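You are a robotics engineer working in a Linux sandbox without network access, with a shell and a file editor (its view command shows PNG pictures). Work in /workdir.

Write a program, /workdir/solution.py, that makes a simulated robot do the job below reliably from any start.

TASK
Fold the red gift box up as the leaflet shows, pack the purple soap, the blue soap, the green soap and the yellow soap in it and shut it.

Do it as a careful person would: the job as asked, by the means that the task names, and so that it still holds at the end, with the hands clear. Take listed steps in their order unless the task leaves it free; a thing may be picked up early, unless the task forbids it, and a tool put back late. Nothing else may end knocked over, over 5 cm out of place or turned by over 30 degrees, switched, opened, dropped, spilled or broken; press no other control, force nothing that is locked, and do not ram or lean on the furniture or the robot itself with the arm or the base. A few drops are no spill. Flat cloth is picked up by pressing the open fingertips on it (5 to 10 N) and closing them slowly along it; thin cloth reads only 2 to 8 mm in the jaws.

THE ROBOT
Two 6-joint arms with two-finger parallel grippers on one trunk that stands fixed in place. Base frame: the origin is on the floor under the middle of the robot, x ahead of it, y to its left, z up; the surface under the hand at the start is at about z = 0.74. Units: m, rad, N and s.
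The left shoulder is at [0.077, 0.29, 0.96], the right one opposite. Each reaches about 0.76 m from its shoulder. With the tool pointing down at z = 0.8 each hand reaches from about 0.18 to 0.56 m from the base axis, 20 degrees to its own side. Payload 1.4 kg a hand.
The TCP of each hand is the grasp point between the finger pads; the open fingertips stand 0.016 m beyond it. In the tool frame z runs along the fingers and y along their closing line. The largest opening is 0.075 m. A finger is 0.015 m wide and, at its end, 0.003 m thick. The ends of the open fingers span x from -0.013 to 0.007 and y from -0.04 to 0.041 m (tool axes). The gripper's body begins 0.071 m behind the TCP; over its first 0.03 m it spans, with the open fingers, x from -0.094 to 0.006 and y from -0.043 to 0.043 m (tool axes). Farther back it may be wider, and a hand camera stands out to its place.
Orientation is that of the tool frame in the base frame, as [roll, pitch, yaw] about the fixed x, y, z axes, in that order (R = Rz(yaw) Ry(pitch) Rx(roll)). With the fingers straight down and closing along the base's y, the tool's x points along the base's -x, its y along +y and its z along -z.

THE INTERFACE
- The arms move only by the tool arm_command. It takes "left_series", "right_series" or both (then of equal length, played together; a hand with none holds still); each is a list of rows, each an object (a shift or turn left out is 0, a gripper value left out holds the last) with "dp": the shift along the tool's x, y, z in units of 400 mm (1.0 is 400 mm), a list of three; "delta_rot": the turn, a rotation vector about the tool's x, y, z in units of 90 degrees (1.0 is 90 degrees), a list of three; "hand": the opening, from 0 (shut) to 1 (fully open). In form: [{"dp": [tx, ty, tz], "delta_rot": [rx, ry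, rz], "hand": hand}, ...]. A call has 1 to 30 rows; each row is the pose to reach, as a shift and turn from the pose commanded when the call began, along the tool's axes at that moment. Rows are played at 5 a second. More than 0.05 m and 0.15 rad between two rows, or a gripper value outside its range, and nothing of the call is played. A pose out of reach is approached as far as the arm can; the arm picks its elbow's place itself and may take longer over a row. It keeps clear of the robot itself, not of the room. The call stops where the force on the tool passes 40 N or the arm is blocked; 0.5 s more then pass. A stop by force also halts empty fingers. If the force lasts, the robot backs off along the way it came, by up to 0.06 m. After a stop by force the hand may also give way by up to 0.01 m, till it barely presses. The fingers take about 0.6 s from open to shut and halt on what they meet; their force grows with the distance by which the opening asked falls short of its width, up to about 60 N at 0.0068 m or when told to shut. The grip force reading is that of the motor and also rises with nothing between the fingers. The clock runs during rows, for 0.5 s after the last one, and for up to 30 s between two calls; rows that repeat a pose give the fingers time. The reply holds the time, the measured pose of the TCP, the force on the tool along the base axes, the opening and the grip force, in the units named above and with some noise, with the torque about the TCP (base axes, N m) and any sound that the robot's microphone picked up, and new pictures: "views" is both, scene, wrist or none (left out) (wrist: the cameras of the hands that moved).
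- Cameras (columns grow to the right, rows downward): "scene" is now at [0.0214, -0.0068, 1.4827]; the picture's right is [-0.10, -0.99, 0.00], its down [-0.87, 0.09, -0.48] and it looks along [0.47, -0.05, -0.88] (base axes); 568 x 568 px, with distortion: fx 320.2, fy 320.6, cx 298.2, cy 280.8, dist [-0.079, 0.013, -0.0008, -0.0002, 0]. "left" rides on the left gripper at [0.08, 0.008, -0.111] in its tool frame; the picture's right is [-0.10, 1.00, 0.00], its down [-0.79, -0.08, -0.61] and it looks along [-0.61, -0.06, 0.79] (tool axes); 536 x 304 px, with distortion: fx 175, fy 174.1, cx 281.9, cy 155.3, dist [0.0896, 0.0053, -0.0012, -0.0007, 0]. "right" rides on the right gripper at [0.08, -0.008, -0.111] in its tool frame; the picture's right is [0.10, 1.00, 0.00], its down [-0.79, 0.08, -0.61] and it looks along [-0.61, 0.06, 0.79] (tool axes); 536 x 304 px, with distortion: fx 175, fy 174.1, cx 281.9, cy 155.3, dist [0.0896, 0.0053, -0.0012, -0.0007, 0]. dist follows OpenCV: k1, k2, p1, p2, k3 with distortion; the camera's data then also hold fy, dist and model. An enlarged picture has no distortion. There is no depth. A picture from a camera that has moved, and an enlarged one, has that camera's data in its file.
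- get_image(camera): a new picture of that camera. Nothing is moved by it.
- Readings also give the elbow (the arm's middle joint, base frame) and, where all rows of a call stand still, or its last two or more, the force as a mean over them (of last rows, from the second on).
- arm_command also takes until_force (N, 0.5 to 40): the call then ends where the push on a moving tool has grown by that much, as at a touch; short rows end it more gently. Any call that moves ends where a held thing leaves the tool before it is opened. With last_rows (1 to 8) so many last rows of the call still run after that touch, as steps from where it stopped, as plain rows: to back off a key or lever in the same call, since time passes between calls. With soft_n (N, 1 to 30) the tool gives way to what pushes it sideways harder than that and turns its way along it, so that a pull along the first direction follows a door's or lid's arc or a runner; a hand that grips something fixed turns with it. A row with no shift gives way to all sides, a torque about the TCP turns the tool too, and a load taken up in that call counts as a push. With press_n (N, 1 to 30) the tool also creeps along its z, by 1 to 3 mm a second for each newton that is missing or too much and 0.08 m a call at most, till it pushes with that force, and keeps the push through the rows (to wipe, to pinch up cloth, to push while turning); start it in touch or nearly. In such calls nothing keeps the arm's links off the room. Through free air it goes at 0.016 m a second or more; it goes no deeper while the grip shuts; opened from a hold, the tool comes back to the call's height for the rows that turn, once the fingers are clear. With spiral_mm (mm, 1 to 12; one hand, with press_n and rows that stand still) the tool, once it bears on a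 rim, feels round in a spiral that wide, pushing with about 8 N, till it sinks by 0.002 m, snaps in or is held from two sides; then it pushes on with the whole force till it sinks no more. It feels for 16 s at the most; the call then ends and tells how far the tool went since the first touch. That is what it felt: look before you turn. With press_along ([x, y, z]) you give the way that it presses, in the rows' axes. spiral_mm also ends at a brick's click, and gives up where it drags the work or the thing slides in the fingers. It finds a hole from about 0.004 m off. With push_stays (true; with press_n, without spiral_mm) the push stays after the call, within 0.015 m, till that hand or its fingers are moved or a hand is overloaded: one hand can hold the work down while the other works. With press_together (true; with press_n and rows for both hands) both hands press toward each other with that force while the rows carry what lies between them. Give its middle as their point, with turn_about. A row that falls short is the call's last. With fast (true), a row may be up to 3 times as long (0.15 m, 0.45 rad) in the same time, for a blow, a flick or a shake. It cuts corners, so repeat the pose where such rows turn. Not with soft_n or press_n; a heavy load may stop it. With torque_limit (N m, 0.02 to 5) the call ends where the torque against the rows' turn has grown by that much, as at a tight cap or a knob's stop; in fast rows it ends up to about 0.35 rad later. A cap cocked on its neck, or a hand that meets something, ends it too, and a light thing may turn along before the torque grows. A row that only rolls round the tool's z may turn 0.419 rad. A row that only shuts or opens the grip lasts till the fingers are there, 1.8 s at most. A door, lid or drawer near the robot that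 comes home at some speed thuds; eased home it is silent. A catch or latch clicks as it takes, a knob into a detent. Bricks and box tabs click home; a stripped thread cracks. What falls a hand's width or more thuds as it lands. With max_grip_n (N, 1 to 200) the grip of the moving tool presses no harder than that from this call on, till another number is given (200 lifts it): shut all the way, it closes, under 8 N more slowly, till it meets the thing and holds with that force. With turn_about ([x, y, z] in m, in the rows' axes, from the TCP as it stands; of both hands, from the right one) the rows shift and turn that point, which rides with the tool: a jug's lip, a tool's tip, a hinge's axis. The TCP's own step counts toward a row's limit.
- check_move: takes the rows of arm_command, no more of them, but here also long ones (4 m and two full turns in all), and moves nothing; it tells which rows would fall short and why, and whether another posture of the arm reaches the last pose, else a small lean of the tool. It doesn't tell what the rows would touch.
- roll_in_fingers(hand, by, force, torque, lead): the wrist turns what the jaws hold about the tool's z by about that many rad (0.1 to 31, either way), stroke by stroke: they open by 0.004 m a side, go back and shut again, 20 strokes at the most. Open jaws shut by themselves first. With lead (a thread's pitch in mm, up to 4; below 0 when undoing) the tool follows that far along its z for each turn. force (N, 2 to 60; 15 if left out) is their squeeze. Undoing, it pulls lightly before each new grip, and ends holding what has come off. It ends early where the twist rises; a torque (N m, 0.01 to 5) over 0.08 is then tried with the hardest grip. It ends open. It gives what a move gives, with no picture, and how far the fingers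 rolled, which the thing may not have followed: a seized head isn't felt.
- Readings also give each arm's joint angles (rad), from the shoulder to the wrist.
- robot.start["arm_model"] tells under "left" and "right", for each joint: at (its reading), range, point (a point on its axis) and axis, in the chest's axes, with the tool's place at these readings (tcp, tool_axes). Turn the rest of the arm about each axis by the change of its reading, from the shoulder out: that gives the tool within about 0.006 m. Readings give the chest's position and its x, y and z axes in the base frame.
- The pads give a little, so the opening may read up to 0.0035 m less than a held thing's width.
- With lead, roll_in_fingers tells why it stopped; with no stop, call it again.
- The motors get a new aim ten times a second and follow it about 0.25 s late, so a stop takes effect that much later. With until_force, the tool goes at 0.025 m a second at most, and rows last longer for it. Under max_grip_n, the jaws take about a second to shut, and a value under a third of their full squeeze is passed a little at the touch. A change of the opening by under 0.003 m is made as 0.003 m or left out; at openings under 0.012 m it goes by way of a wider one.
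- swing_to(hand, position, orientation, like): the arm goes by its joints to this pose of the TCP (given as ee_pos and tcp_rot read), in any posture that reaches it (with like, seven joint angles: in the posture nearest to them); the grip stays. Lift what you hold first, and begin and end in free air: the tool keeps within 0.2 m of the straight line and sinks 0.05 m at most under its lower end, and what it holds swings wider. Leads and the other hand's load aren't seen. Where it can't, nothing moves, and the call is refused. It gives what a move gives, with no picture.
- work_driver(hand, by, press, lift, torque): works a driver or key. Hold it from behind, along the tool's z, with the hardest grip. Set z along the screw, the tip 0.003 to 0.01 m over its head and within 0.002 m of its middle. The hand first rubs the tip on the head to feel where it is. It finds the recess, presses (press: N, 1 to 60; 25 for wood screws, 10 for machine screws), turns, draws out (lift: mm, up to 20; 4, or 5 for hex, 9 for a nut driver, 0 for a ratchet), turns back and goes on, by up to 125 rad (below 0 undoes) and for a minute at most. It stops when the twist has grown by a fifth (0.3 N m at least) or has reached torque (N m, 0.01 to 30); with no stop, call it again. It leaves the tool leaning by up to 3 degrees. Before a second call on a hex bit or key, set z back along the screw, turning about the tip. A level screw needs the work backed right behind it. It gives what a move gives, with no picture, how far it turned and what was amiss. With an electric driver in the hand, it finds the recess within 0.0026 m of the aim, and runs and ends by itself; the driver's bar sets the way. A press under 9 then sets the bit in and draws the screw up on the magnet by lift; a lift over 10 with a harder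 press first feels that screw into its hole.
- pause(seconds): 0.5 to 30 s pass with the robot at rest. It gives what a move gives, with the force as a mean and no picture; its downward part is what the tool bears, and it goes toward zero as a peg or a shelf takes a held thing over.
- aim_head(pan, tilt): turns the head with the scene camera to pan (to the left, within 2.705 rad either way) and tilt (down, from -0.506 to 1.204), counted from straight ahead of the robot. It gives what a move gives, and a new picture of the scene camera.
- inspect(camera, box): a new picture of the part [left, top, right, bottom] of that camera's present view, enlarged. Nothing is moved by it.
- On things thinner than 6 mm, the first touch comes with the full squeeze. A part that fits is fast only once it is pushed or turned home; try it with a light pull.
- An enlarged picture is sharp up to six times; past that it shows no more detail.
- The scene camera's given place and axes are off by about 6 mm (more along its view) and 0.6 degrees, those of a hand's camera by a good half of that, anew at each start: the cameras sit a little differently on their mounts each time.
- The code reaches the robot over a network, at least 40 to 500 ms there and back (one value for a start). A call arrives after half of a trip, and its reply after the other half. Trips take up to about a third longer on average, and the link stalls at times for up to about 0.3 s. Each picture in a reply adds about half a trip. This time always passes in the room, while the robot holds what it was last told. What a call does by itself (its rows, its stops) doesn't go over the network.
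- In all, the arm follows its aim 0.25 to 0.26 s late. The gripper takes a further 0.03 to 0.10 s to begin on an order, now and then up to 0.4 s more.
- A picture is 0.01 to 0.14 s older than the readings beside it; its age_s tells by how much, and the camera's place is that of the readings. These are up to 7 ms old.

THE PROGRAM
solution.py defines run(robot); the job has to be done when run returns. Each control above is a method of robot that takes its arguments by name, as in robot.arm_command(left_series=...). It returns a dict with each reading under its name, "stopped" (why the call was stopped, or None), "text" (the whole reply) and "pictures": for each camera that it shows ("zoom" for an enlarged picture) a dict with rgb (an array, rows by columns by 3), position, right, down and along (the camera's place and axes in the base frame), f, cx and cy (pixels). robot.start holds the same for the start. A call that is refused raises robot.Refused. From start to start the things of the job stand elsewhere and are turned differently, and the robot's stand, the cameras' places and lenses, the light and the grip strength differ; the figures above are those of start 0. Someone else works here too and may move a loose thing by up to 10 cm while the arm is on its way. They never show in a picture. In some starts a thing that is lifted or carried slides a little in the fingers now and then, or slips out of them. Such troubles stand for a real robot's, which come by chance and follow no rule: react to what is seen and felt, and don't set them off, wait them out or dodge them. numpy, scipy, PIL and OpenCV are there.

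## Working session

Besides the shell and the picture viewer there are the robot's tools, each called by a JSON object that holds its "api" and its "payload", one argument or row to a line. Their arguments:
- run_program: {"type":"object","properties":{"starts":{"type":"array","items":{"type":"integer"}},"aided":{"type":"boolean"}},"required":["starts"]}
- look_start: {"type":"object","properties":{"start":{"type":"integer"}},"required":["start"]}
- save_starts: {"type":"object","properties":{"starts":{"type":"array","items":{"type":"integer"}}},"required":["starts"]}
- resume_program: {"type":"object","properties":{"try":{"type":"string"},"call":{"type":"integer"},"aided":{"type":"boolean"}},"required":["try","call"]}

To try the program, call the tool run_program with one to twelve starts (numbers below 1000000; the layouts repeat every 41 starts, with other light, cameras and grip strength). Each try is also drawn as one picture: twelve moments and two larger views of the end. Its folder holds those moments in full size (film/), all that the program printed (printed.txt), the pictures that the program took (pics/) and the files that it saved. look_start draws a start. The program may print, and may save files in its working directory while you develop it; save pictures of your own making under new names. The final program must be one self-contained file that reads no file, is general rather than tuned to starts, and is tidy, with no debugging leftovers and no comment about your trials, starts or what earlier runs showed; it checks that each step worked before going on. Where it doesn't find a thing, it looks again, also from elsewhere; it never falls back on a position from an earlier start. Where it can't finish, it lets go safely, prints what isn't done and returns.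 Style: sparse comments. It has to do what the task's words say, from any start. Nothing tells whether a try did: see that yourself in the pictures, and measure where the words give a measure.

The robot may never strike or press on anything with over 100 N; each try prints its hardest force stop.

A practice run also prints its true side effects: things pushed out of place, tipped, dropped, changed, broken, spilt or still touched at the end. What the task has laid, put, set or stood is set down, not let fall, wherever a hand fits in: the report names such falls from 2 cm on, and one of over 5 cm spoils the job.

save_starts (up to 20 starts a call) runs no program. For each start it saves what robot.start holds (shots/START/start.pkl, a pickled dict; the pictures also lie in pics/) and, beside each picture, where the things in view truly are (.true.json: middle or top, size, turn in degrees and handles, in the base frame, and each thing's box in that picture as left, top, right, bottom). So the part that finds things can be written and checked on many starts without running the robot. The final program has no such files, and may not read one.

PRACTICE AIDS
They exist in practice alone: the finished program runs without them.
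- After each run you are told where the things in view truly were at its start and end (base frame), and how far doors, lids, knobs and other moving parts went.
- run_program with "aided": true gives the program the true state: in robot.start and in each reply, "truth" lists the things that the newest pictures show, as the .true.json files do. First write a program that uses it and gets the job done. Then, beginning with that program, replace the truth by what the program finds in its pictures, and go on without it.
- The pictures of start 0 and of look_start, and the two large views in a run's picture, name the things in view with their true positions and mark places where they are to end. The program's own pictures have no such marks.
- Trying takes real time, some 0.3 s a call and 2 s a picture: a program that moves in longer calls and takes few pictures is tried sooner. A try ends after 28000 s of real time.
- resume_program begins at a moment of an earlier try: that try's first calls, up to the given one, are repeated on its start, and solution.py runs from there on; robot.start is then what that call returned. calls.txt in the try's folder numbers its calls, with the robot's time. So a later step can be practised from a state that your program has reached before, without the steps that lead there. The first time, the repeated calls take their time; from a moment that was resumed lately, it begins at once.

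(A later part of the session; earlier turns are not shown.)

```bash
cd /workdir; cat src/h_strokes.py
```

```text
# Strokes are laid out for a box at HOME, each for many ways of holding the hand at once.
class Path:
    def __init__(self, liking, line=0):
        self.liking, self.line = liking, line + 0 * liking
        self.poses, self.loads, self.openings, self.boxes, self.marks = [], [], [], [], {}

    def add(self, T, opening, box, force=(0, 0, 0), at=None, mark=None):
        """A pose, with the force that the hand is to exert there at the given point."""
        tip = T[:, :3, 3]
        force = force + 0 * tip
        self.poses.append(T)
        self.loads.append(np.c_[force, np.cross((tip if at is None else at) - tip, force)])
        self.openings.append(opening)
        self.boxes.append(box)
        if mark:
            self.marks.setdefault(mark, []).append(len(self.poses))

    def finish(self, moving, most, rng, allowed=True):
        """Drops the ways in which the hand would run into the table or the box."""
        self.poses, self.loads = np.stack(self.poses, 1), np.stack(self.loads, 1)
        self.openings = np.array(self.openings)
        self.spare = np.where(allowed, 99.0, -1.0) + 0 * self.liking
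        for i in spaced(len(self.boxes), 12):
            left = self.spare > 0
            P = hand_spheres(self.poses[left, i], self.openings[i])
            spare = off_things(P, [TOP] + self.boxes[i].blocks(moving), True) / MM
            self.spare[left] = np.minimum(self.spare[left], spare * 3)
        keep = rng.permutation(np.flatnonzero(self.spare > 0))[:most]
        for name in ("poses", "loads", "spare", "liking", "line"):
            setattr(self, name, getattr(self, name)[keep])
        self.keys = key_steps(self.poses[:20], self.loads[:20]) if len(keep) else []
        return self


def spaced(n, most):
    return np.unique(np.linspace(0, n - 1, most).round().astype(int))


def key_steps(poses, loads):
    """The few steps that differ most from each other."""
    look = np.concatenate([poses[..., :3, 3], poses[..., :3, 2] * 0.2, poses[..., :3, 0] * 0.1, loads[..., :3] * 0.003], -1)
    unlike = np.linalg.norm(look[:, :, None] - look[:, None], axis=-1).mean(0)
    keys = list(np.unravel_index(np.argmax(unlike), unlike.shape))
    while len(keys) < 5 and unlike[keys].min(0).max() > 0.025:
        keys.append(np.argmax(unlike[keys].min(0)))
    return keys


class Job:
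    """What one hand does to some panels while the other holds the box, and how they should stand after it."""

    def __init__(self, work, helper, moving, after, rests=("base",)):
        self.work, self.helper, self.moving, self.after, self.rests = work, helper, moving, after, rests


def every(*choices):
    return np.array(list(itertools.product(*choices)), float).T


def leaning(rng, count, most):
    way, yaw = rng.uniform(0, 2 * np.pi, (2, count))
    lean = most * DEG * np.sqrt(rng.uniform(0, 1, count))
    return frame(np.c_[np.sin(lean) * np.cos(way), np.sin(lean) * np.sin(way), -np.cos(lean)],
                 np.c_[np.cos(yaw), np.sin(yaw), 0 * yaw])


def lean_of(R):
    return np.arccos(-R[..., 2, 2]) / DEG


def astride(out, lean, tilt, flip):
    """A hand whose jaws close across a crease: its axes, the way to its outer finger, the way down its pads
    and the offset from the lowest corner of the fingertips to their middle."""
    lean = (lean + 0 * tilt)[:, None] * DEG
    down, across = -(UP * np.cos(lean) + out * np.sin(lean)), out * np.cos(lean) - UP * np.sin(lean)
    R = frame(down, flip[:, None] * np.cross(UP, out)) @ turn(tilt[:, None] * DEG * EY)
    return R, across, down, -down * 0.007 * np.abs(np.sin(tilt * DEG))[:, None]


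def finger_edges():
    up = np.arange(0, 67, 3.0)
    thick = np.interp(up, [0, 15, 30, 48, 66], [3, 6, 12, 20, 27])
    straight, slanted = 7 + up / 33, -7 - np.interp(up, [0, 15, 30, 66], [0, 14, 29, 62])
    return MM * np.concatenate([np.c_[x, y * thick, -up] for x, y in ((straight, 0), (straight, 1), (slanted, 0), (slanted, 0.8))])


ONE_FINGER = finger_edges()
SHUT_FINGERS = np.r_[ONE_FINGER, ONE_FINGER * [1, -1, 1]]


def against(box, name, T, points):
    """Brings the hand along the panel's normal until it touches the outer face. Returns poses and contacts."""
    F, (middle, half) = box.frames[name], EXTENT[name]
    local = inv(F) @ T
    P = points @ np.swapaxes(local[:, :3, :3], 1, 2) + local[:, None, :3, 3]
    height = np.where((np.abs(P[..., :2] - middle[:2, 3]) < half[:2]).all(-1), P[..., 2], P[..., 2] - 0.03)
    contact = P[np.arange(len(P)), np.argmax(height, 1)]
    depth = contact[:, 2:] + HALF_CARD
    return shifted(T, -depth * F[:3, 2]), apply(F, contact - depth * UP)


def pin(work, low, high, press, rng, across=EX):
    """Shut fingertips that hold the card on the table against the other hand's push."""
    R = leaning(rng, 1600, 55)
    spot = np.c_[rng.uniform(low, high, (len(R), 2)) * MM, np.full(len(R), TABLE + 2 * HALF_CARD)]
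    T = pose(spot + UP * (np.abs(R[:, 2, :2]) @ [0.007, 0.003])[:, None], R)
    path = Path(-lean_of(R) / 20, spot @ across)
    for box, push in zip(work.boxes, work.loads[:, :, :3].mean(0) * [1, 1, 0]):
        path.add(T, 0, box, -press * UP - push * max(0, 1 - 6 / (np.linalg.norm(push) + 1e-6)))
    return path.finish((), 450, rng)


TILTS = (-40, -30, -20, -10, 0, 10, 20, 30, 40)


def lever(box, names, length, passes, grip, moment, leans, alongs, rng, finish=5):
    """The outer pad, pressed against a panel's free edge, lifts it by friction and folds it over."""
    name, out = names[-1], np.cross(box.frames[names[0]][:3, 1], UP)
    flip, which, tilt, along = every((1, -1), range(len(leans)), TILTS, alongs)
    first, last = np.array(leans, float)[which.astype(int)].T
    edge_on_panel = MM * np.c_[length + 0 * along, along, -1.5 + 0 * along]
    line = apply(box.frames[name], edge_on_panel) @ np.cross(UP, out)
    path = Path((first - first.max()) / 4 - np.abs(tilt) / 14 - np.abs(along - np.mean(alongs)) / 40, line)
    for angles in passes:
        start, top = sum(angles[0]), max(sum(angles[-1]), 100)
        steps = []
        for state in angles:
            X, angle = box.but(zip(names, state)), sum(state)
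            F = X.frames[name]
            R, across, down, rise = astride(out, first + (last - first) * max(0, angle - 60) / (top - 60), tilt, flip)
            opening = np.interp(angle, [30, 80], [0.05, 0.03])
            edge = apply(F, edge_on_panel)
            if not steps:
                below = min(0.03, edge[0, 2] - TABLE)
            depth = np.interp(angle - start, [25, 60], [below, 0.011])
            on_edge = (across @ F[:3, 0] > 0)[:, None]
            tip = edge + depth * np.where(on_edge, down, -F[:3, 0])
            at = np.where(on_edge, edge, tip)
            push = moment(angle) / ((at - F[:3, 3]) @ F[:3, :1]) * min(1, (angle - start) / 14)
            grip_now = np.interp(angle - start, [20, 60], [grip if start < 30 else 2, 1])
            force = push * (F[:3, 2] - np.interp(angle, [125, 145], [0, 0.4]) * F[:3, 0]) - grip_now * F[:3, 0]
            steps.append((pose(tip - across * opening / 2 + rise, R), opening, X, force, at))
        T, opening, X, _, at = steps[0]
        outside, feel = shifted(T, 0.007 * out), 5 * UP * (below < 0.03)
        if not path.poses:
            path.add(shifted(outside, 0.04 * UP + 0.008 * out), opening, X)
        path.add(shifted(outside, 0.012 * UP + 0.002 * out), opening, X)
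        path.add(shifted(outside, 0.004 * UP), opening, X)
        path.add(shifted(outside, -0.002 * UP), opening, X, -feel, at)
        path.add(shifted(outside, -0.002 * UP), opening, X, -feel, at, "table" if feel.any() else None)
        for down, inward in ((1, 0.5), (1, 1.1), (0.4, 1.1)):
            path.add(T, opening, X, -down * feel - inward * (grip if start < 30 else 2) * out, at)
        for step in steps[1:-1]:
            path.add(*step)
        path.add(*steps[-1], "deepest" if angles is passes[-1] else None)
        for T, opening, X, _, _ in steps[::-1][:finish if angles is passes[-1] else 3]:
            path.add(T, opening, X)
    path.add(shifted(T, 0.04 * UP + 0.012 * out), opening, X)
    return path.finish(names, 250, rng)


def rising(start, goal):
    early = [start + a for a in (0, 2, 5, 9, 14, 20, 27, 35) if start + a < goal]
    return [(a,) for a in early + [a for a in (45, 58, 72, 86, 100, 114, 127, 138, 147, 155, 164) if early[-1] + 5 < a < goal - 3] + [goal]]


def single_passes(angle, goal):
    """A flat panel slips off the pad at first, but then stands open enough for a second pass."""
    return [rising(0, 27), rising(10, goal)] if angle < 5 else [rising(angle, goal)]


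def springs_back(peak):
    return 0.58 * (peak - 12)


def fold_side(box, name, rng, goal=157):
    work = lever(box, [name], 48.2, single_passes(box.angles[name], goal), 13, lambda a: np.interp(a, [130, 160], [0.3, 0.42]),
                 ((15, 0), (8, 0), (4, -10)), (-35, 0, 35), rng, 7)
    across = box.frames[name][:3, 1]
    return Job(work, pin(work, (-72, -55), (72, 55), 22, rng, across), [name], {name: 86})


def fold_wing(box, name, rng):
    s = np.sign(FLAT[name][1, 1])
    work = lever(box, [name], 40, single_passes(box.angles[name], 172), 14, lambda a: np.interp(a, [130, 170], [0.25, 0.4]),
                 ((15, 0), (8, 0), (4, -10)), (-8 * s, 14 * s, 36 * s), rng, 7)
    across = box.frames[name][:3, 1]
    return Job(work, pin(work, (-65, 190), (65, 275), 20, rng, across), [name], {name: 96}, ("base", "lid"))


def fold_flap(box, name, rng):
    work = lever(box, [name], 38.8, single_passes(box.angles[name], 122), 14, lambda a: np.interp(a, [60, 110], [0.25, 0.15]),
                 ((15, 0), (8, 0), (4, -10)), (-30, 0, 30), rng, 4)
    return Job(work, pin(work, (-50, 145), (50, 240), 20, rng, -EX), [name], {name: 68}, ("base", "lid"))


def raise_front(box, name, rng):
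    names = ["front", "rim", "inner"]
    way = np.array([(0, 0, 0), (1, 1, 1), (2, 2, 2), (4, 4, 4), (8, 8, 7), (12, 13, 10), (18, 20, 12), (27, 26, 12),
                    (40, 32, 11), (55, 36, 10), (70, 38, 10), (82, 38, 10)], float)
    now = np.array([box.angles[n] for n in names])
    fade = np.linspace(1, 0, len(way))[:, None]
    passes = [way[:6], way + fade * 2] if now.sum() < 5 else [way + fade * now]
    work = lever(box, names, 44.6, passes, 8, lambda a: 0.14, ((15, 0), (8, 0), (8, -15)), (-18, 0, 18), rng, 4)
    return Job(work, pin(work, (-42, -10), (42, 70), 22, rng), names, {"front": 40, "rim": 15, "inner": 2})


def roll_front(box, name, rng):
    """The inner finger rolls the wall's top over the ears; then both fingers take the double wall."""
    names = ["front", "rim", "inner"]
    flip, lean, tilt, along = every((1, -1), (-8, 0, 10), TILTS, (-25, 0, 25))
    path = Path(-np.abs(lean) / 8 - np.abs(tilt) / 12 - np.abs(along) / 25)
    front, rim, inner = (box.angles[n] for n in names)
    way = [(front, rim, inner, 60, 0), ((front + 88) / 2, rim + 4, inner + 2, 60, 1), (89, max(rim + 8, 25), 7, 60, 2),
           (90, max(rim + 8, 50), 12, 60, 4), (90, 72, 14, 60, 5), (90, 88, 16, 54, 6), (90, 90, 32, 45, 6),
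           (90, 90, 48, 35, 6), (90, 90, 62, 26, 0), (90, 90, 76, 17, 0), (90, 90, 90, 9, 0)]
    for *state, opening, push in way:
        X, opening = box.but(zip(names, state)), opening * MM
        F = X.frames["inner"]
        R, across, _, rise = astride(-EY, lean * np.interp(sum(state[1:]), [90, 160], [1, 0]), tilt, flip)
        T = pose(apply(F, MM * np.c_[34 + 0 * along, along, 0 * along]) + across * opening / 2 + rise, R)
        inward = np.c_[np.ones(len(R)), -np.sign(dot(R[..., 1], across)), np.ones(len(R))]
        T, at = against(X, "inner", T, (ONE_FINGER + EY * opening / 2) * inward[:, None])
        if not path.poses:
            path.add(shifted(T, 0.04 * UP - 0.02 * EY), opening, X)
            path.add(shifted(T, -0.015 * EY), opening, X)
        path.add(T, opening, X, push * F[:3, 2] - 3 * UP * (opening < 0.03), at, "latch" if opening < 0.01 else None)
    for height in (0, 0, 0, 0.03, 0.06):
        path.add(shifted(T, height * UP), 0.03, X)
    work = path.finish(names + ["front ear+", "front ear-"], 250, rng)
    helper = pin(work, (-65, 10), (65, 70), 20, rng, 0 * EX)
    return Job(work, helper, names, {"front": 89.4, "rim": 85, "inner": 94, "front ear+": 90, "front ear-": 90,
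                                     "side+": 89, "side-": 89})


def fold_ear(box, name, rng):
    """Shut fingers sweep an ear round. Until the sides are locked they must touch it low down."""
    front = name.startswith("front")
    goal, height = (145, -0.01) if front else (176, 0.004)
    first = leaning(rng, 3000 if front else 700, 42)
    swing = rng.normal(0, [0.2, 0.2, 0.7], (len(first), 3)) * (rng.uniform(size=(len(first), 1)) < 0.7)
    path, low = Path(-np.linalg.norm(swing, axis=1)), True
    start = box.angles[name]
    steps = []
    for share in np.linspace(0, 1, 15):
        angle = start + (goal - start) * share
        X = box.but({name: angle})
        F = X.frames[name]
        R = turn(swing * (share - 0.5)) @ first
        T, at = against(X, name, pose(apply(F, [0.044, height * np.sign(F[2, 1]), 0]), R), SHUT_FINGERS)
        push = np.interp(angle, [130, 175], [1.6, 3]) * min(1, (angle - start) / 20)
        steps.append((T, 0, X, push * F[:3, 2], at))
        low = low & ((at - F[:3, 3]) @ F[:3, 0] > 0.028) & ((at[:, 2] < TABLE + 0.03) | (not front) | (angle > 50))
    path.liking -= lean_of(first) / 25 + (at[:, 2] - TABLE) * (70 if front else 0)
    outside = shifted(steps[0][0], -0.009 * box.frames[name][:3, 2])
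    for up in (0.05, 0.03, 0.012, 0, 0):
        path.add(shifted(outside, up * UP), 0, box)
    for step in steps:
        path.add(*step)
    for (T, _, X, _, _), up in zip(steps[-2::-1], (0, 0, 0, 0.005, 0.02, 0.05)):
        path.add(shifted(T, up * UP), 0, X)
    work = path.finish([name], 250, rng, low)
    return Job(work, pin(work, (-65, -60), (65, 60), 12, rng, 0 * EX), [name], {name: 77 if front else 96})


def raise_back(box, name, rng):
    """The outer pad lifts the lid by its flap and swings it up, and the back wall with it."""
    names = ["back", "lid", "flap"]
    flip, first, tilt, along = every((1, -1), (32, 24), TILTS, (-30, 0, 30))
    path = Path((first - 32) / 4 - np.abs(tilt) / 14 - np.abs(along) / 30, -along * MM)
    back, lid = box.angles["back"], box.angles["lid"]
    start, steps = back + lid, []
    for gain in [g for g in (0, 4, 10, 18, 27, 36, 46, 57, 68, 79, 90, 100, 110, 118) if g == 0 or start + g <= 118]:
        X = box.but({"back": back + 0.57 * gain, "lid": lid + 0.43 * gain})
        F, angle = X.frames["lid"], start + gain
        R, across, down, rise = astride(EY, first + np.interp(angle, [60, 110], [0, -6]), tilt, flip)
        edge = apply(F, MM * np.c_[164.5 + 0 * along, along, -1.5 + 0 * along])
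        depth = max(np.interp(angle, [30, 68], [0, 0.025]), min(0.02, 0.2 * np.sin(start * DEG)))
        on_edge = (across @ F[:3, 0] > 0)[:, None]
        tip = edge + depth * np.where(on_edge, down, -F[:3, 0])
        force = 1.4 * min(1, gain / 14) * F[:3, 2] - np.interp(angle, [30, 60], [5, 0]) * F[:3, 0]
        steps.append((pose(tip - across * 0.036 + rise, R), 0.072, X, force, np.where(on_edge, edge, tip)))
        if gain == 0:
            slide = down
    T, opening, X, force, at = steps[0]
    for up in (0.06, 0.03, 0.012, 0.004):
        path.add(shifted(T, 0.008 * EY - up * slide), opening, X)
    feel = 4 * UP * (start < 5)
    path.add(shifted(T, 0.007 * EY), opening, X, -feel, at)
    path.add(shifted(T, 0.007 * EY), opening, X, -feel, at, "table" if feel.any() else None)
    for share in (0.5, 1.1):
        path.add(T, opening, X, share * force - feel, at)
    for step in steps[1:]:
        path.add(*step)
    for T, opening, X, _, _ in [s for s in steps[::-1] if s[2].angles["back"] + s[2].angles["lid"] > 52]:
        path.add(T, opening, X)
    path.add(shifted(T, 0.025 * EY + 0.02 * UP), opening, X)
    path.add(shifted(T, 0.035 * EY + 0.06 * UP), opening, X)
    work = path.finish(names, 250, rng)
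    return Job(work, pin(work, (-50, -55), (50, 40), 14, rng, -EX), names, {"back": 32, "lid": 22})


def shut_lid(box, name, rng):
    """One hand stands the back wall up and bears down on the lid with a finger on each.
    The other backs the front wall and then guides the flap in behind it."""
    names = ["back", "lid", "flap"]
    flip, first, tilt, along = every((1, -1), (56, 48), TILTS, (-20, 0, 20))
    work = Path((first - 56) / 4 - np.abs(tilt) / 14 - np.abs(along) / 15)
    back, lid = min(box.angles["back"], 60), min(box.angles["lid"], 50)
    side = MM * np.c_[0 * along, along, 0 * along]

    def fork(back, lid, at, lean, opening, push, hold=0, mark=None, away=0):
        X = box.but({"back": back, "lid": lid})
        F = X.frames["lid"]
        R, across, down, rise = astride(EY, lean, tilt, flip)
        upper = apply(F, side + [at * MM, 0, -0.003])
        T = pose(upper + across * (opening / 2 + 3) * MM + rise + away, R)
        force = push * (F[:3, 2] + 0.3 * F[:3, 0] * (80 < back and at < 62))
        work.add(T, opening * MM, X, force, upper, mark)
        work.loads[-1] += np.c_[-hold * EY + 0 * upper, np.cross(across * opening * MM / 2, -hold * EY)]

    def wrapped(lid, moment, hold, **more):
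        below, tips = 0.024, 0.075
        at = np.sqrt(tips ** 2 - (below * np.cos((90 - lid) * DEG)) ** 2) - below * np.sin((90 - lid) * DEG) - 0.003
        lean = np.arcsin((below + 0.003 + at * np.sin((90 - lid) * DEG)) / tips) / DEG
        fork(90, lid, at / MM, lean, 72, moment / at, hold, **more)

    for away in (0.07 * EY + 0.025 * UP, 0.04 * EY + 0.01 * UP, 0.012 * EY):
        fork(back, lid, 10, first, 0, 0, away=away)
    for share, at, opening in ((0, 10, 0), (0.2, 10, 0), (0.4, 12, 15), (0.6, 15, 35), (0.8, 19, 55), (1, 24, 72)):
        fork(back + (90 - back) * share, lid + (max(lid + 4, 42) - lid) * share, at, first + (48 - first) * share,
             opening, 4.5 * share ** 0.5)
    for lid, at in ((49, 36), (53, 48), (56, 58)):
        fork(90, lid, at, 48, 72, 2.6)
    wrapped(61, 0.15, 1)
    wrapped(66, 0.18, 1.5, mark="ajar")
    backing = len(work.poses)
    for hold in (0, 0, 0, 0, 0, 1, 2, 2):
        wrapped(67, 0.18, hold)
    for lid, moment in ((72, 0.2), (78, 0.25), (84, 0.3), (88, 0.35)):
        wrapped(lid, moment, 2)
    for moment in (0.35, 0.35, 0.45, 0.55, 0.55):
        wrapped(90, moment, 1)
    for away in (0, 0.01 * EY + 0.01 * UP, 0.02 * EY + 0.05 * UP):
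        wrapped(90, 0, 0, away=away)

    horn = leaning(rng, 6000, 48)
    P = SHUT_FINGERS @ np.swapaxes(horn, 1, 2)
    P -= P[..., 2].min(1)[:, None, None] * UP
    lead = [np.where(np.abs(P[..., 2] - z) < 0.004, P[..., 1], -1).max(1) for z in (0.003, 0.02, 0.038)]
    upright = np.all([(-0.2 < slope) & (slope < 0.02) for slope in np.diff(lead, axis=0) / 0.0175], 0)
    horn, lead = horn[upright], lead[0][upright]
    stop = turn([25 * DEG, 0, 0]) @ horn
    helper = Path(-np.abs(np.arcsin(horn[:, 0, 2])) * 4)

    def guide(R, y, z, push=0):
        P = SHUT_FINGERS[SHUT_FINGERS[:, 2] == 0] @ np.swapaxes(R, 1, 2)
        tip = box.point(0, y, z) - np.c_[np.zeros(len(R)), P[..., 1].max(1), P[..., 2].min(1)]
        helper.add(pose(tip, R), 0, work.boxes[len(helper.poses)], push * EY)

    for y, z in ((-115, 50), (-100, 34), (-90, 32)):
        guide(stop, y, z)
    while len(helper.poses) < backing:
        guide(stop, -88.5, 32, -0.8 * work.loads[len(helper.poses)][0, 1])
    guide(stop, -105, 36)
    guide(stop, -120, 54)
    for y, push in ((-122, 0), (-108, 0), (-95, 0), (-84, 1)) + ((-74, 1.5),) * 6:
        guide(horn, y, 53, push)
    for y, z in ((-88, 55), (-108, 60)):
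        guide(horn, y, z)
    while len(helper.poses) < len(work.poses):
        guide(horn, -120, 70)
    return Job(work.finish(names, 250, rng), helper.finish(["flap", "lid"], 350, rng), names,
               {"back": 87.5, "lid": 94, "flap": 86})


STAGES = [(fold_side, ("side+", "side-")), (fold_ear, ("front ear+", "front ear-")), (raise_front, ("front",)),
          (roll_front, ("inner",)), (fold_ear, ("back ear+", "back ear-")), (fold_wing, ("wing+", "wing-")),
          (fold_flap, ("flap",)), (raise_back, ("back",)), (shut_lid, ("lid",))]
```

```bash
cd /workdir; cat dev/S.py dev/t20.py mk.sh dev/lay.py; cat src/f_see.py
```

```text
import glob,json,pickle,os,sys
for _f in sorted(glob.glob('/workdir/src/[a-w]_*.py')): exec(compile(open(_f).read(),_f,'exec'))
np.set_printoptions(precision=3,suppress=True,linewidth=200)
def load(p):
    c=json.load(open(p+'.json')); c={k:(np.array(v) if isinstance(v,list) else v) for k,v in c.items()}
    c['rgb']=cv2.imread(p+'.png')[:,:,::-1].copy(); return c
def start(s): return pickle.load(open(f'/workdir/shots/{s}/start.pkl','rb'))
def truth(s): return json.load(open(f'/workdir/shots/{s}/pics/000_scene.true.json'))['things']
exec(open('/workdir/dev/S.py').read())
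import time
rng=np.random.default_rng(0); B=Box(HOME)
q=np.array([0.5,0.3,1.2,0.2,1.3,0.4]); L=np.array([3,-4,5,.1,.2,-.3])
for h in SIDE:
    T=links(h,q+np.r_[np.zeros((1,6)),1e-5*np.eye(6)])[0]; J=np.array([gap(T[0],t) for t in T[1:]]).T/1e-5; print(np.abs(J.T@L/STIFFNESS-give(h,q,L)).max())
for make,names in STAGES:
    for n in names:
        t=time.time(); j=make(B,n,rng); B=B.but(j.after)
        print(n,j.work.poses.shape[:2],j.work.keys,np.percentile(j.work.spare,[10,50,90]).round(),j.helper.poses.shape[:2],j.helper.keys,j.work.marks,round(time.time()-t,2))
#!/bin/bash
# mk.sh NAME [state.pkl]
cd /workdir; { cat src/[a-w]_*.py; if [ -n "$2" ]; then echo "STATE='$(base64 -w0 $2)'"; else echo "STATE=None"; fi; cat dev/x0.py; cat dev/x1.py dev/x2.py; cat dev/$1.py; echo 'run=guarded(run)'; } > solution.py; python -m py_compile solution.py
exec(open('/workdir/dev/S.py').read())
def draw(s,ax=None,boxes=(),S=400):
    im=np.full((S,int(S*1.4),3),255,np.uint8); px=lambda P:np.int32(np.c_[(0.7-np.array(P)[:,1])*S,(0.95-np.array(P)[:,0])*S])
    L=LAY[s%41]; E=L['edge']
    cv2.fillPoly(im,[px(apply(E,[[0,-1,0],[0,1,0],[0.53,1,0],[0.53,-1,0]]))],(170,210,235))
    for B,c in [(Box(L['T']),(60,60,220))]+[(B,(0,150,0)) for B in boxes]:
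        for n,F in B.frames.items(): cv2.polylines(im,[px(apply(F,OUTLINE[n]))],True,c)
    sq=np.array([[1,1,0],[1,-1,0],[-1,-1,0],[-1,1,0]])
    for T in L['soaps']: cv2.fillPoly(im,[px(apply(T,sq*SOAP/2))],(160,60,60))
    if L['leaflet'] is not None: cv2.polylines(im,[px(apply(L['leaflet'],sq*[0.091,0.21,0]))],True,(0,0,0))
    cv2.polylines(im,[px(sq*[0.114,0.41,0]+[0.054,0,0])],True,(90,90,90))
    for y in(-.3,.3): cv2.circle(im,tuple(px([[0.06,y]])[0]),int(0.49*S),(200,200,200))
    cv2.putText(im,str(s),(5,20),0,0.7,(0,0,0),2); return im
if os.path.exists('/workdir/dev/lay.pkl'): LAY=pickle.load(open('/workdir/dev/lay.pkl','rb'))
else:
    LAY={}
    for s in range(41):
        st=start(s); th=truth(s); b=[t for t in th if t['name']=='red gift box']; 
        for f in('left','right'):
            th=th+json.load(open(f'/workdir/shots/{s}/pics/000_{f}.true.json'))['things']
        g=lambda n:{tuple(t['centre']):t for t in th if t['name']==n}.values()
        b=list(g('red gift box'))[0]; T=lying(*b['centre'][:2],b['yaw']*DEG)
        balls=np.concatenate([np.c_[spheres(h,joints(h,Arm(h,st).read(st))[0],0.075),RADII] for h in SIDE])
        c=st['pictures']['scene']; v=View(c,camera_pose(c)); E=find_edge(v,balls); lf=list(g('gift box leaflet'))
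        ang=None if E is None else np.arctan2(E[1,0],E[0,0])/DEG
        a=0 if s in(0,6,12,17,19,21,26,29,39) else -45; n=np.array([np.cos(a*DEG),np.sin(a*DEG),0])
        d=round((np.array(lf[0]['centre'])@n-0.434)/0.05)*0.05 if lf else 0.2 if s in(39,2) else round(E[:3,3]@n/0.05)*0.05
        print(s,ang and round(ang,1),E is not None and round(E[:3,3]@n,3),round(d,2),len(g('soap')),len(lf),lf and lf[0]['yaw'])
        LAY[s]=dict(T=T,edge=pose(n*d+[0,0,TABLE],frame(UP,n)),soaps=[pose(t['centre'],turn([0,0,t['yaw']*DEG])) for t in g('soap')],leaflet=pose(lf[0]['centre'],turn([0,0,(lf[0]['yaw']+90)*DEG])) if lf else pose(n*(d+0.434)+np.cross(UP,n)*(T[:3,3]@np.cross(UP,n)-0.055)+0.875*UP,frame(UP,n)))
    pickle.dump(LAY,open('/workdir/dev/lay.pkl','wb'))
if __name__=='__main__' and len(sys.argv)>1 and sys.argv[1]=='all':
    ims=[draw(s,S=260) for s in range(41)]+[draw(0,S=260)*0]
    cv2.imwrite('pics/m.png',np.vstack([np.hstack(ims[i:i+6]) for i in range(0,42,6)]))
def tints(rgb):
    return np.log(rgb[..., 0] / rgb[..., 1]), np.log(rgb[..., 1] / rgb[..., 2])


def is_red(rgb):
    warm, yellow = tints(rgb)
    return (warm > 0.5) & (yellow > -0.2) & (yellow < 0.4)


def is_wood(rgb):
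    warm, yellow = tints(rgb)
    return (np.abs(warm - 0.15) < 0.11) & (np.abs(yellow - 0.25) < 0.12) & (rgb[..., 1] > 35)


def rim_points(step=0.005):
    """Points along the panels' outlines with their outward directions, in each panel's own axes."""
    panel, points, outward = [], [], []
    for i, name in enumerate(PANELS):
        for a, b in zip(OUTLINE[name], np.roll(OUTLINE[name], -1, 0)):
            n = int(np.linalg.norm(b - a) / step)
            for t in (np.arange(n) + 0.5) / n if n > 1 else ():
                panel.append(i)
                points.append(a + (b - a) * t)
                outward.append(np.cross(unit(b - a), UP))
    return np.array(panel), np.array(points), np.array(outward)


RIM_PANEL, RIM_POINTS, RIM_OUT = rim_points()


def first_hit(F, eye, P):
    """Which panel each ray from the eye through P meets first (-1: none), and at what part of the way."""
    hit, part = np.full(len(P), -1), np.full(len(P), 9.0)
    for i, name in enumerate(PANELS):
        R, origin = F[i, :3, :3], F[i, :3, 3]
        e, d = (eye - origin) @ R, (P - eye) @ R
        middle, half = EXTENT[name][0][:3, 3], EXTENT[name][1]
        d = np.where(np.abs(d) < 1e-9, 1e-9, d)
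        a, b = (middle - half - e) / d, (middle + half - e) / d
        t, end = np.minimum(a, b).max(1), np.maximum(a, b).min(1)
        met = (t < end) & (t > 0) & (t < part)
        if name[:4] in ("wing", "flap", "inne") or "ear" in name:
            for k in np.flatnonzero(met):
                at = (e + d[k] * (t[k] + end[k]) / 2)[:2] / MM
                met[k] = cv2.pointPolygonTest(np.float32(OUTLINE[name][:, :2] / MM), at, True) > -0.5
        hit[met], part[met] = i, t[met]
    return hit, part


def hidden(eye, P, balls):
    """Whether the robot is in the way from the eye to each point."""
    ray = P - eye
    length = np.linalg.norm(ray, axis=1)
    ray = ray / length[:, None]
    out = np.zeros(len(P), bool)
    if balls is not None:
        centres = balls[:, :3] - eye
        along = np.clip(ray @ centres.T, 0.03, length[:, None])
        miss = dot(centres, centres) - 2 * along * (ray @ centres.T) + along ** 2
        out = (miss < (balls[:, 3] + 0.005) ** 2).any(1)
    if eye[2] > 1.3:
        out |= (eye + ray * ((0.85 - eye[2]) / ray[:, 2:]))[:, 0] < 0.168
    return out


def stacked(box):
    return np.array(list(box.frames.values()))


def placed(F, panel, local):
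    return (F[panel, :3, :3] @ local[..., None])[..., 0] + F[panel, :3, 3]


def contour(view, T, box, balls):
    """The edges that the camera should see: panel, point, pixel, outward normal and what lies beyond."""
    F, eye = stacked(box), T[:3, 3]
    R = F[RIM_PANEL, :3, :3]
    toward = ((eye - placed(F, RIM_PANEL, RIM_POINTS))[:, None] @ R)[:, 0]
    face = np.sign(toward[:, 2:]) * np.where(dot(toward, RIM_OUT) > 0, -1, 1)[:, None]
    local = RIM_POINTS + face * UP * HALF_CARD
    P = placed(F, RIM_PANEL, local)
    along, out = (R @ np.cross(UP, RIM_OUT)[..., None])[..., 0], (R @ RIM_OUT[..., None])[..., 0]
    aside = unit(np.cross(along, P - eye))
    aside *= np.sign(dot(aside, out + R[..., 2] * face))[:, None]
    pixel = view.project(P, T)
    tangent = view.project(P + MM * along, T) - pixel
    normal = unit(tangent[:, ::-1] * [1, -1] + 1e-9)
    normal *= np.sign(dot(view.project(P + MM * aside, T) - pixel, normal))[:, None]
    keep = view.inside(pixel, 5) & ((P - eye) @ T[:3, 2] > 0.03) & (np.abs(dot(along, unit(P - eye))) < 0.95)
    keep[keep] = ~hidden(eye, P[keep], balls)
    panel, local, P, aside, pixel, normal = (v[keep] for v in (RIM_PANEL, local, P, aside, pixel, normal))
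    own, part = first_hit(F, eye, P - 1.2 * MM * aside)
    beyond = first_hit(F, eye, P + 3.5 * MM * aside)[0]
    keep = (own == panel) & ((beyond < 0) | (np.abs(dot(F[beyond, :3, 2], F[panel, :3, 2])) < 0.9))
    return tuple(v[keep] for v in (panel, local, pixel, normal, beyond))


def match_edges(view, T, box, balls, reach):
    """For each expected edge point the nearby edge in the picture, with a weight."""
    panel, local, pixel, normal, beyond = contour(view, T, box, balls)
    s = np.arange(-reach - 3, reach + 3.1, 0.5)
    rgb = view.sample(pixel[:, None] + s[None, :, None] * normal[:, None])
    warm, shade, s = tints(rgb)[0], np.log(rgb[..., 0]), s[6:-6]
    inner, outer = np.s_[:, 3:-9], np.s_[:, 9:-3]
    outline = (warm[inner] - warm[outer]) * (is_red(rgb[:, 1:-11]) & ~is_red(rgb[:, 11:-1]))
    fold = np.abs(shade[inner] - shade[outer]) * (is_red(rgb[inner]) & is_red(rgb[outer]))
    strength = np.where((beyond < 0)[:, None], outline / 0.2, fold / 0.07)
    j, i = np.argmax(strength * np.exp(-0.5 * (s / reach) ** 2), 1), np.arange(len(panel))
    window = rgb[i[:, None], j[:, None] + np.arange(1, 12)]
    level = np.where((beyond < 0)[:, None], window[..., 1] - 0.4 * window[..., 0], window[..., 0])
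    step = level[:, -1:] - level[:, :1]
    share = np.clip((level - level[:, :1]) / np.where(np.abs(step) < 1, 1, step), -0.2, 1.2).mean(1)
    found = pixel + (s[j] + (0.5 - share) * 5.5)[:, None] * normal
    good = (strength[i, j] > 1) & view.inside(found, 3) & ((beyond >= 0) | (window[:, -1, 1] > window[:, 0, 1]))
    weight = np.where(beyond < 0, 1.0, 0.4)
    return (panel[good], local[good], found[good], normal[good], weight[good]), len(panel)


def fit(views, model, spread, balls, reaches, x=None):
    """Fits model(x), which gives a box and a pose for each view, to the edges in the views.
    Returns x, its uncertainty and the counts of matched and of expected edge points."""
    x = np.zeros(len(spread)) if x is None else x
    for reach in reaches:
        box, poses = model(x)
        matches = [match_edges(view, T, box, balls, reach) for view, T in zip(views, poses)]

        def misfit(x):
            box, poses = model(x)
            F = stacked(box)
            return np.concatenate([
                dot(view.project(placed(F, panel, local), T) - found, normal) * weight
                for view, T, ((panel, local, found, normal, weight), _) in zip(views, poses, matches)])

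        for _ in range(3):
            r = misfit(x)
            J = np.array([misfit(x + 0.01 * d) - r for d in np.diag(spread)]).T / 0.01
            w = 0.3 / (1 + (r / max(reach / 5, 0.6)) ** 2)
            H = J.T @ (J * w[:, None]) + np.eye(len(x))
            x = x - np.linalg.solve(H, J.T @ (r * w) + x / spread) * spread
    return x, np.sqrt(np.diag(np.linalg.inv(H))) * spread, int((np.abs(r) < 1).sum()), sum(n for _, n in matches)


def fit_camera(view, box, balls, loose=1.0):
    """The camera's true pose, found from the box in its picture."""
    spread = loose * np.r_[[0.01] * 3, [0.06] * 3]
    tries = [(0, 0)] if loose < 0.5 else [(0, 0), (0.06, 0), (-0.06, 0), (0, 0.06), (0, -0.06)]

    def model(x):
        return box, [nudged(view.T, x)]

    fits = [fit([view], model, spread, balls, (12, 8, 5, 3, 2), np.r_[0, 0, 0, view.T[:3, :2] @ t]) for t in tries]
    x, doubt, matched, expected = max(fits, key=lambda f: f[2])
    return nudged(view.T, x), doubt, matched, expected


GRID = 0.0025
PLAN = np.stack(np.meshgrid(np.arange(-0.1, 1.0, GRID), np.arange(-0.8, 0.8, GRID), [TABLE], indexing="ij"), -1)[:, :, 0]


def from_above(view, balls):
    """The table's plane as seen from straight above, and where it is in sight."""
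    pixels = view.project(PLAN)
    seen = view.inside(pixels) & ((PLAN - view.T[:3, 3]) @ view.T[:3, 2] > 0.3)
    seen[seen] = ~hidden(view.T[:3, 3], PLAN[seen], balls)
    return view.sample(pixels), seen


def find_edge(view, balls):
    """The table's edge on the robot's side, as a pose whose x axis points onto the table."""
    rgb, seen = from_above(view, balls)
    wood = cv2.medianBlur(np.uint8(is_wood(rgb) & seen), 5).astype(bool)
    warm, yellow = tints(rgb)
    floor = seen & (np.abs(warm) < 0.2) & (yellow < 0.1)
    border = wood & cv2.dilate(np.uint8(floor), np.ones((5, 5))).astype(bool)
    border &= ~cv2.erode(np.uint8(wood), np.ones((3, 3))).astype(bool)
    rim, top = PLAN[border][:, :2], PLAN[wood][::20, :2]
    if len(rim) < 40:
        return None
    best = (0, 0, 0)
    for angle in np.arange(-80, 80, 0.5) * DEG:
        inward = [np.cos(angle), np.sin(angle)]
        depths = rim @ inward
        first = np.percentile(top @ inward, 1)
        for depth in first + np.arange(-0.02, 0.01, 0.002):
            best = max(best, ((np.abs(depths - depth) < 0.003).sum() * (0.03 < depth < 0.55), angle, depth))
    count, angle, depth = best
    if count < 30:
        return None
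    inward = np.array([np.cos(angle), np.sin(angle)])
    line = rim[np.abs(rim @ inward - depth) < 0.004]
    normal = np.linalg.svd(line - line.mean(0))[2][1]
    normal *= np.sign(normal @ inward)
    depth = line.mean(0) @ normal
    return pose(np.r_[normal * depth * 1.02, TABLE], frame(UP, np.r_[normal, 0]))
```

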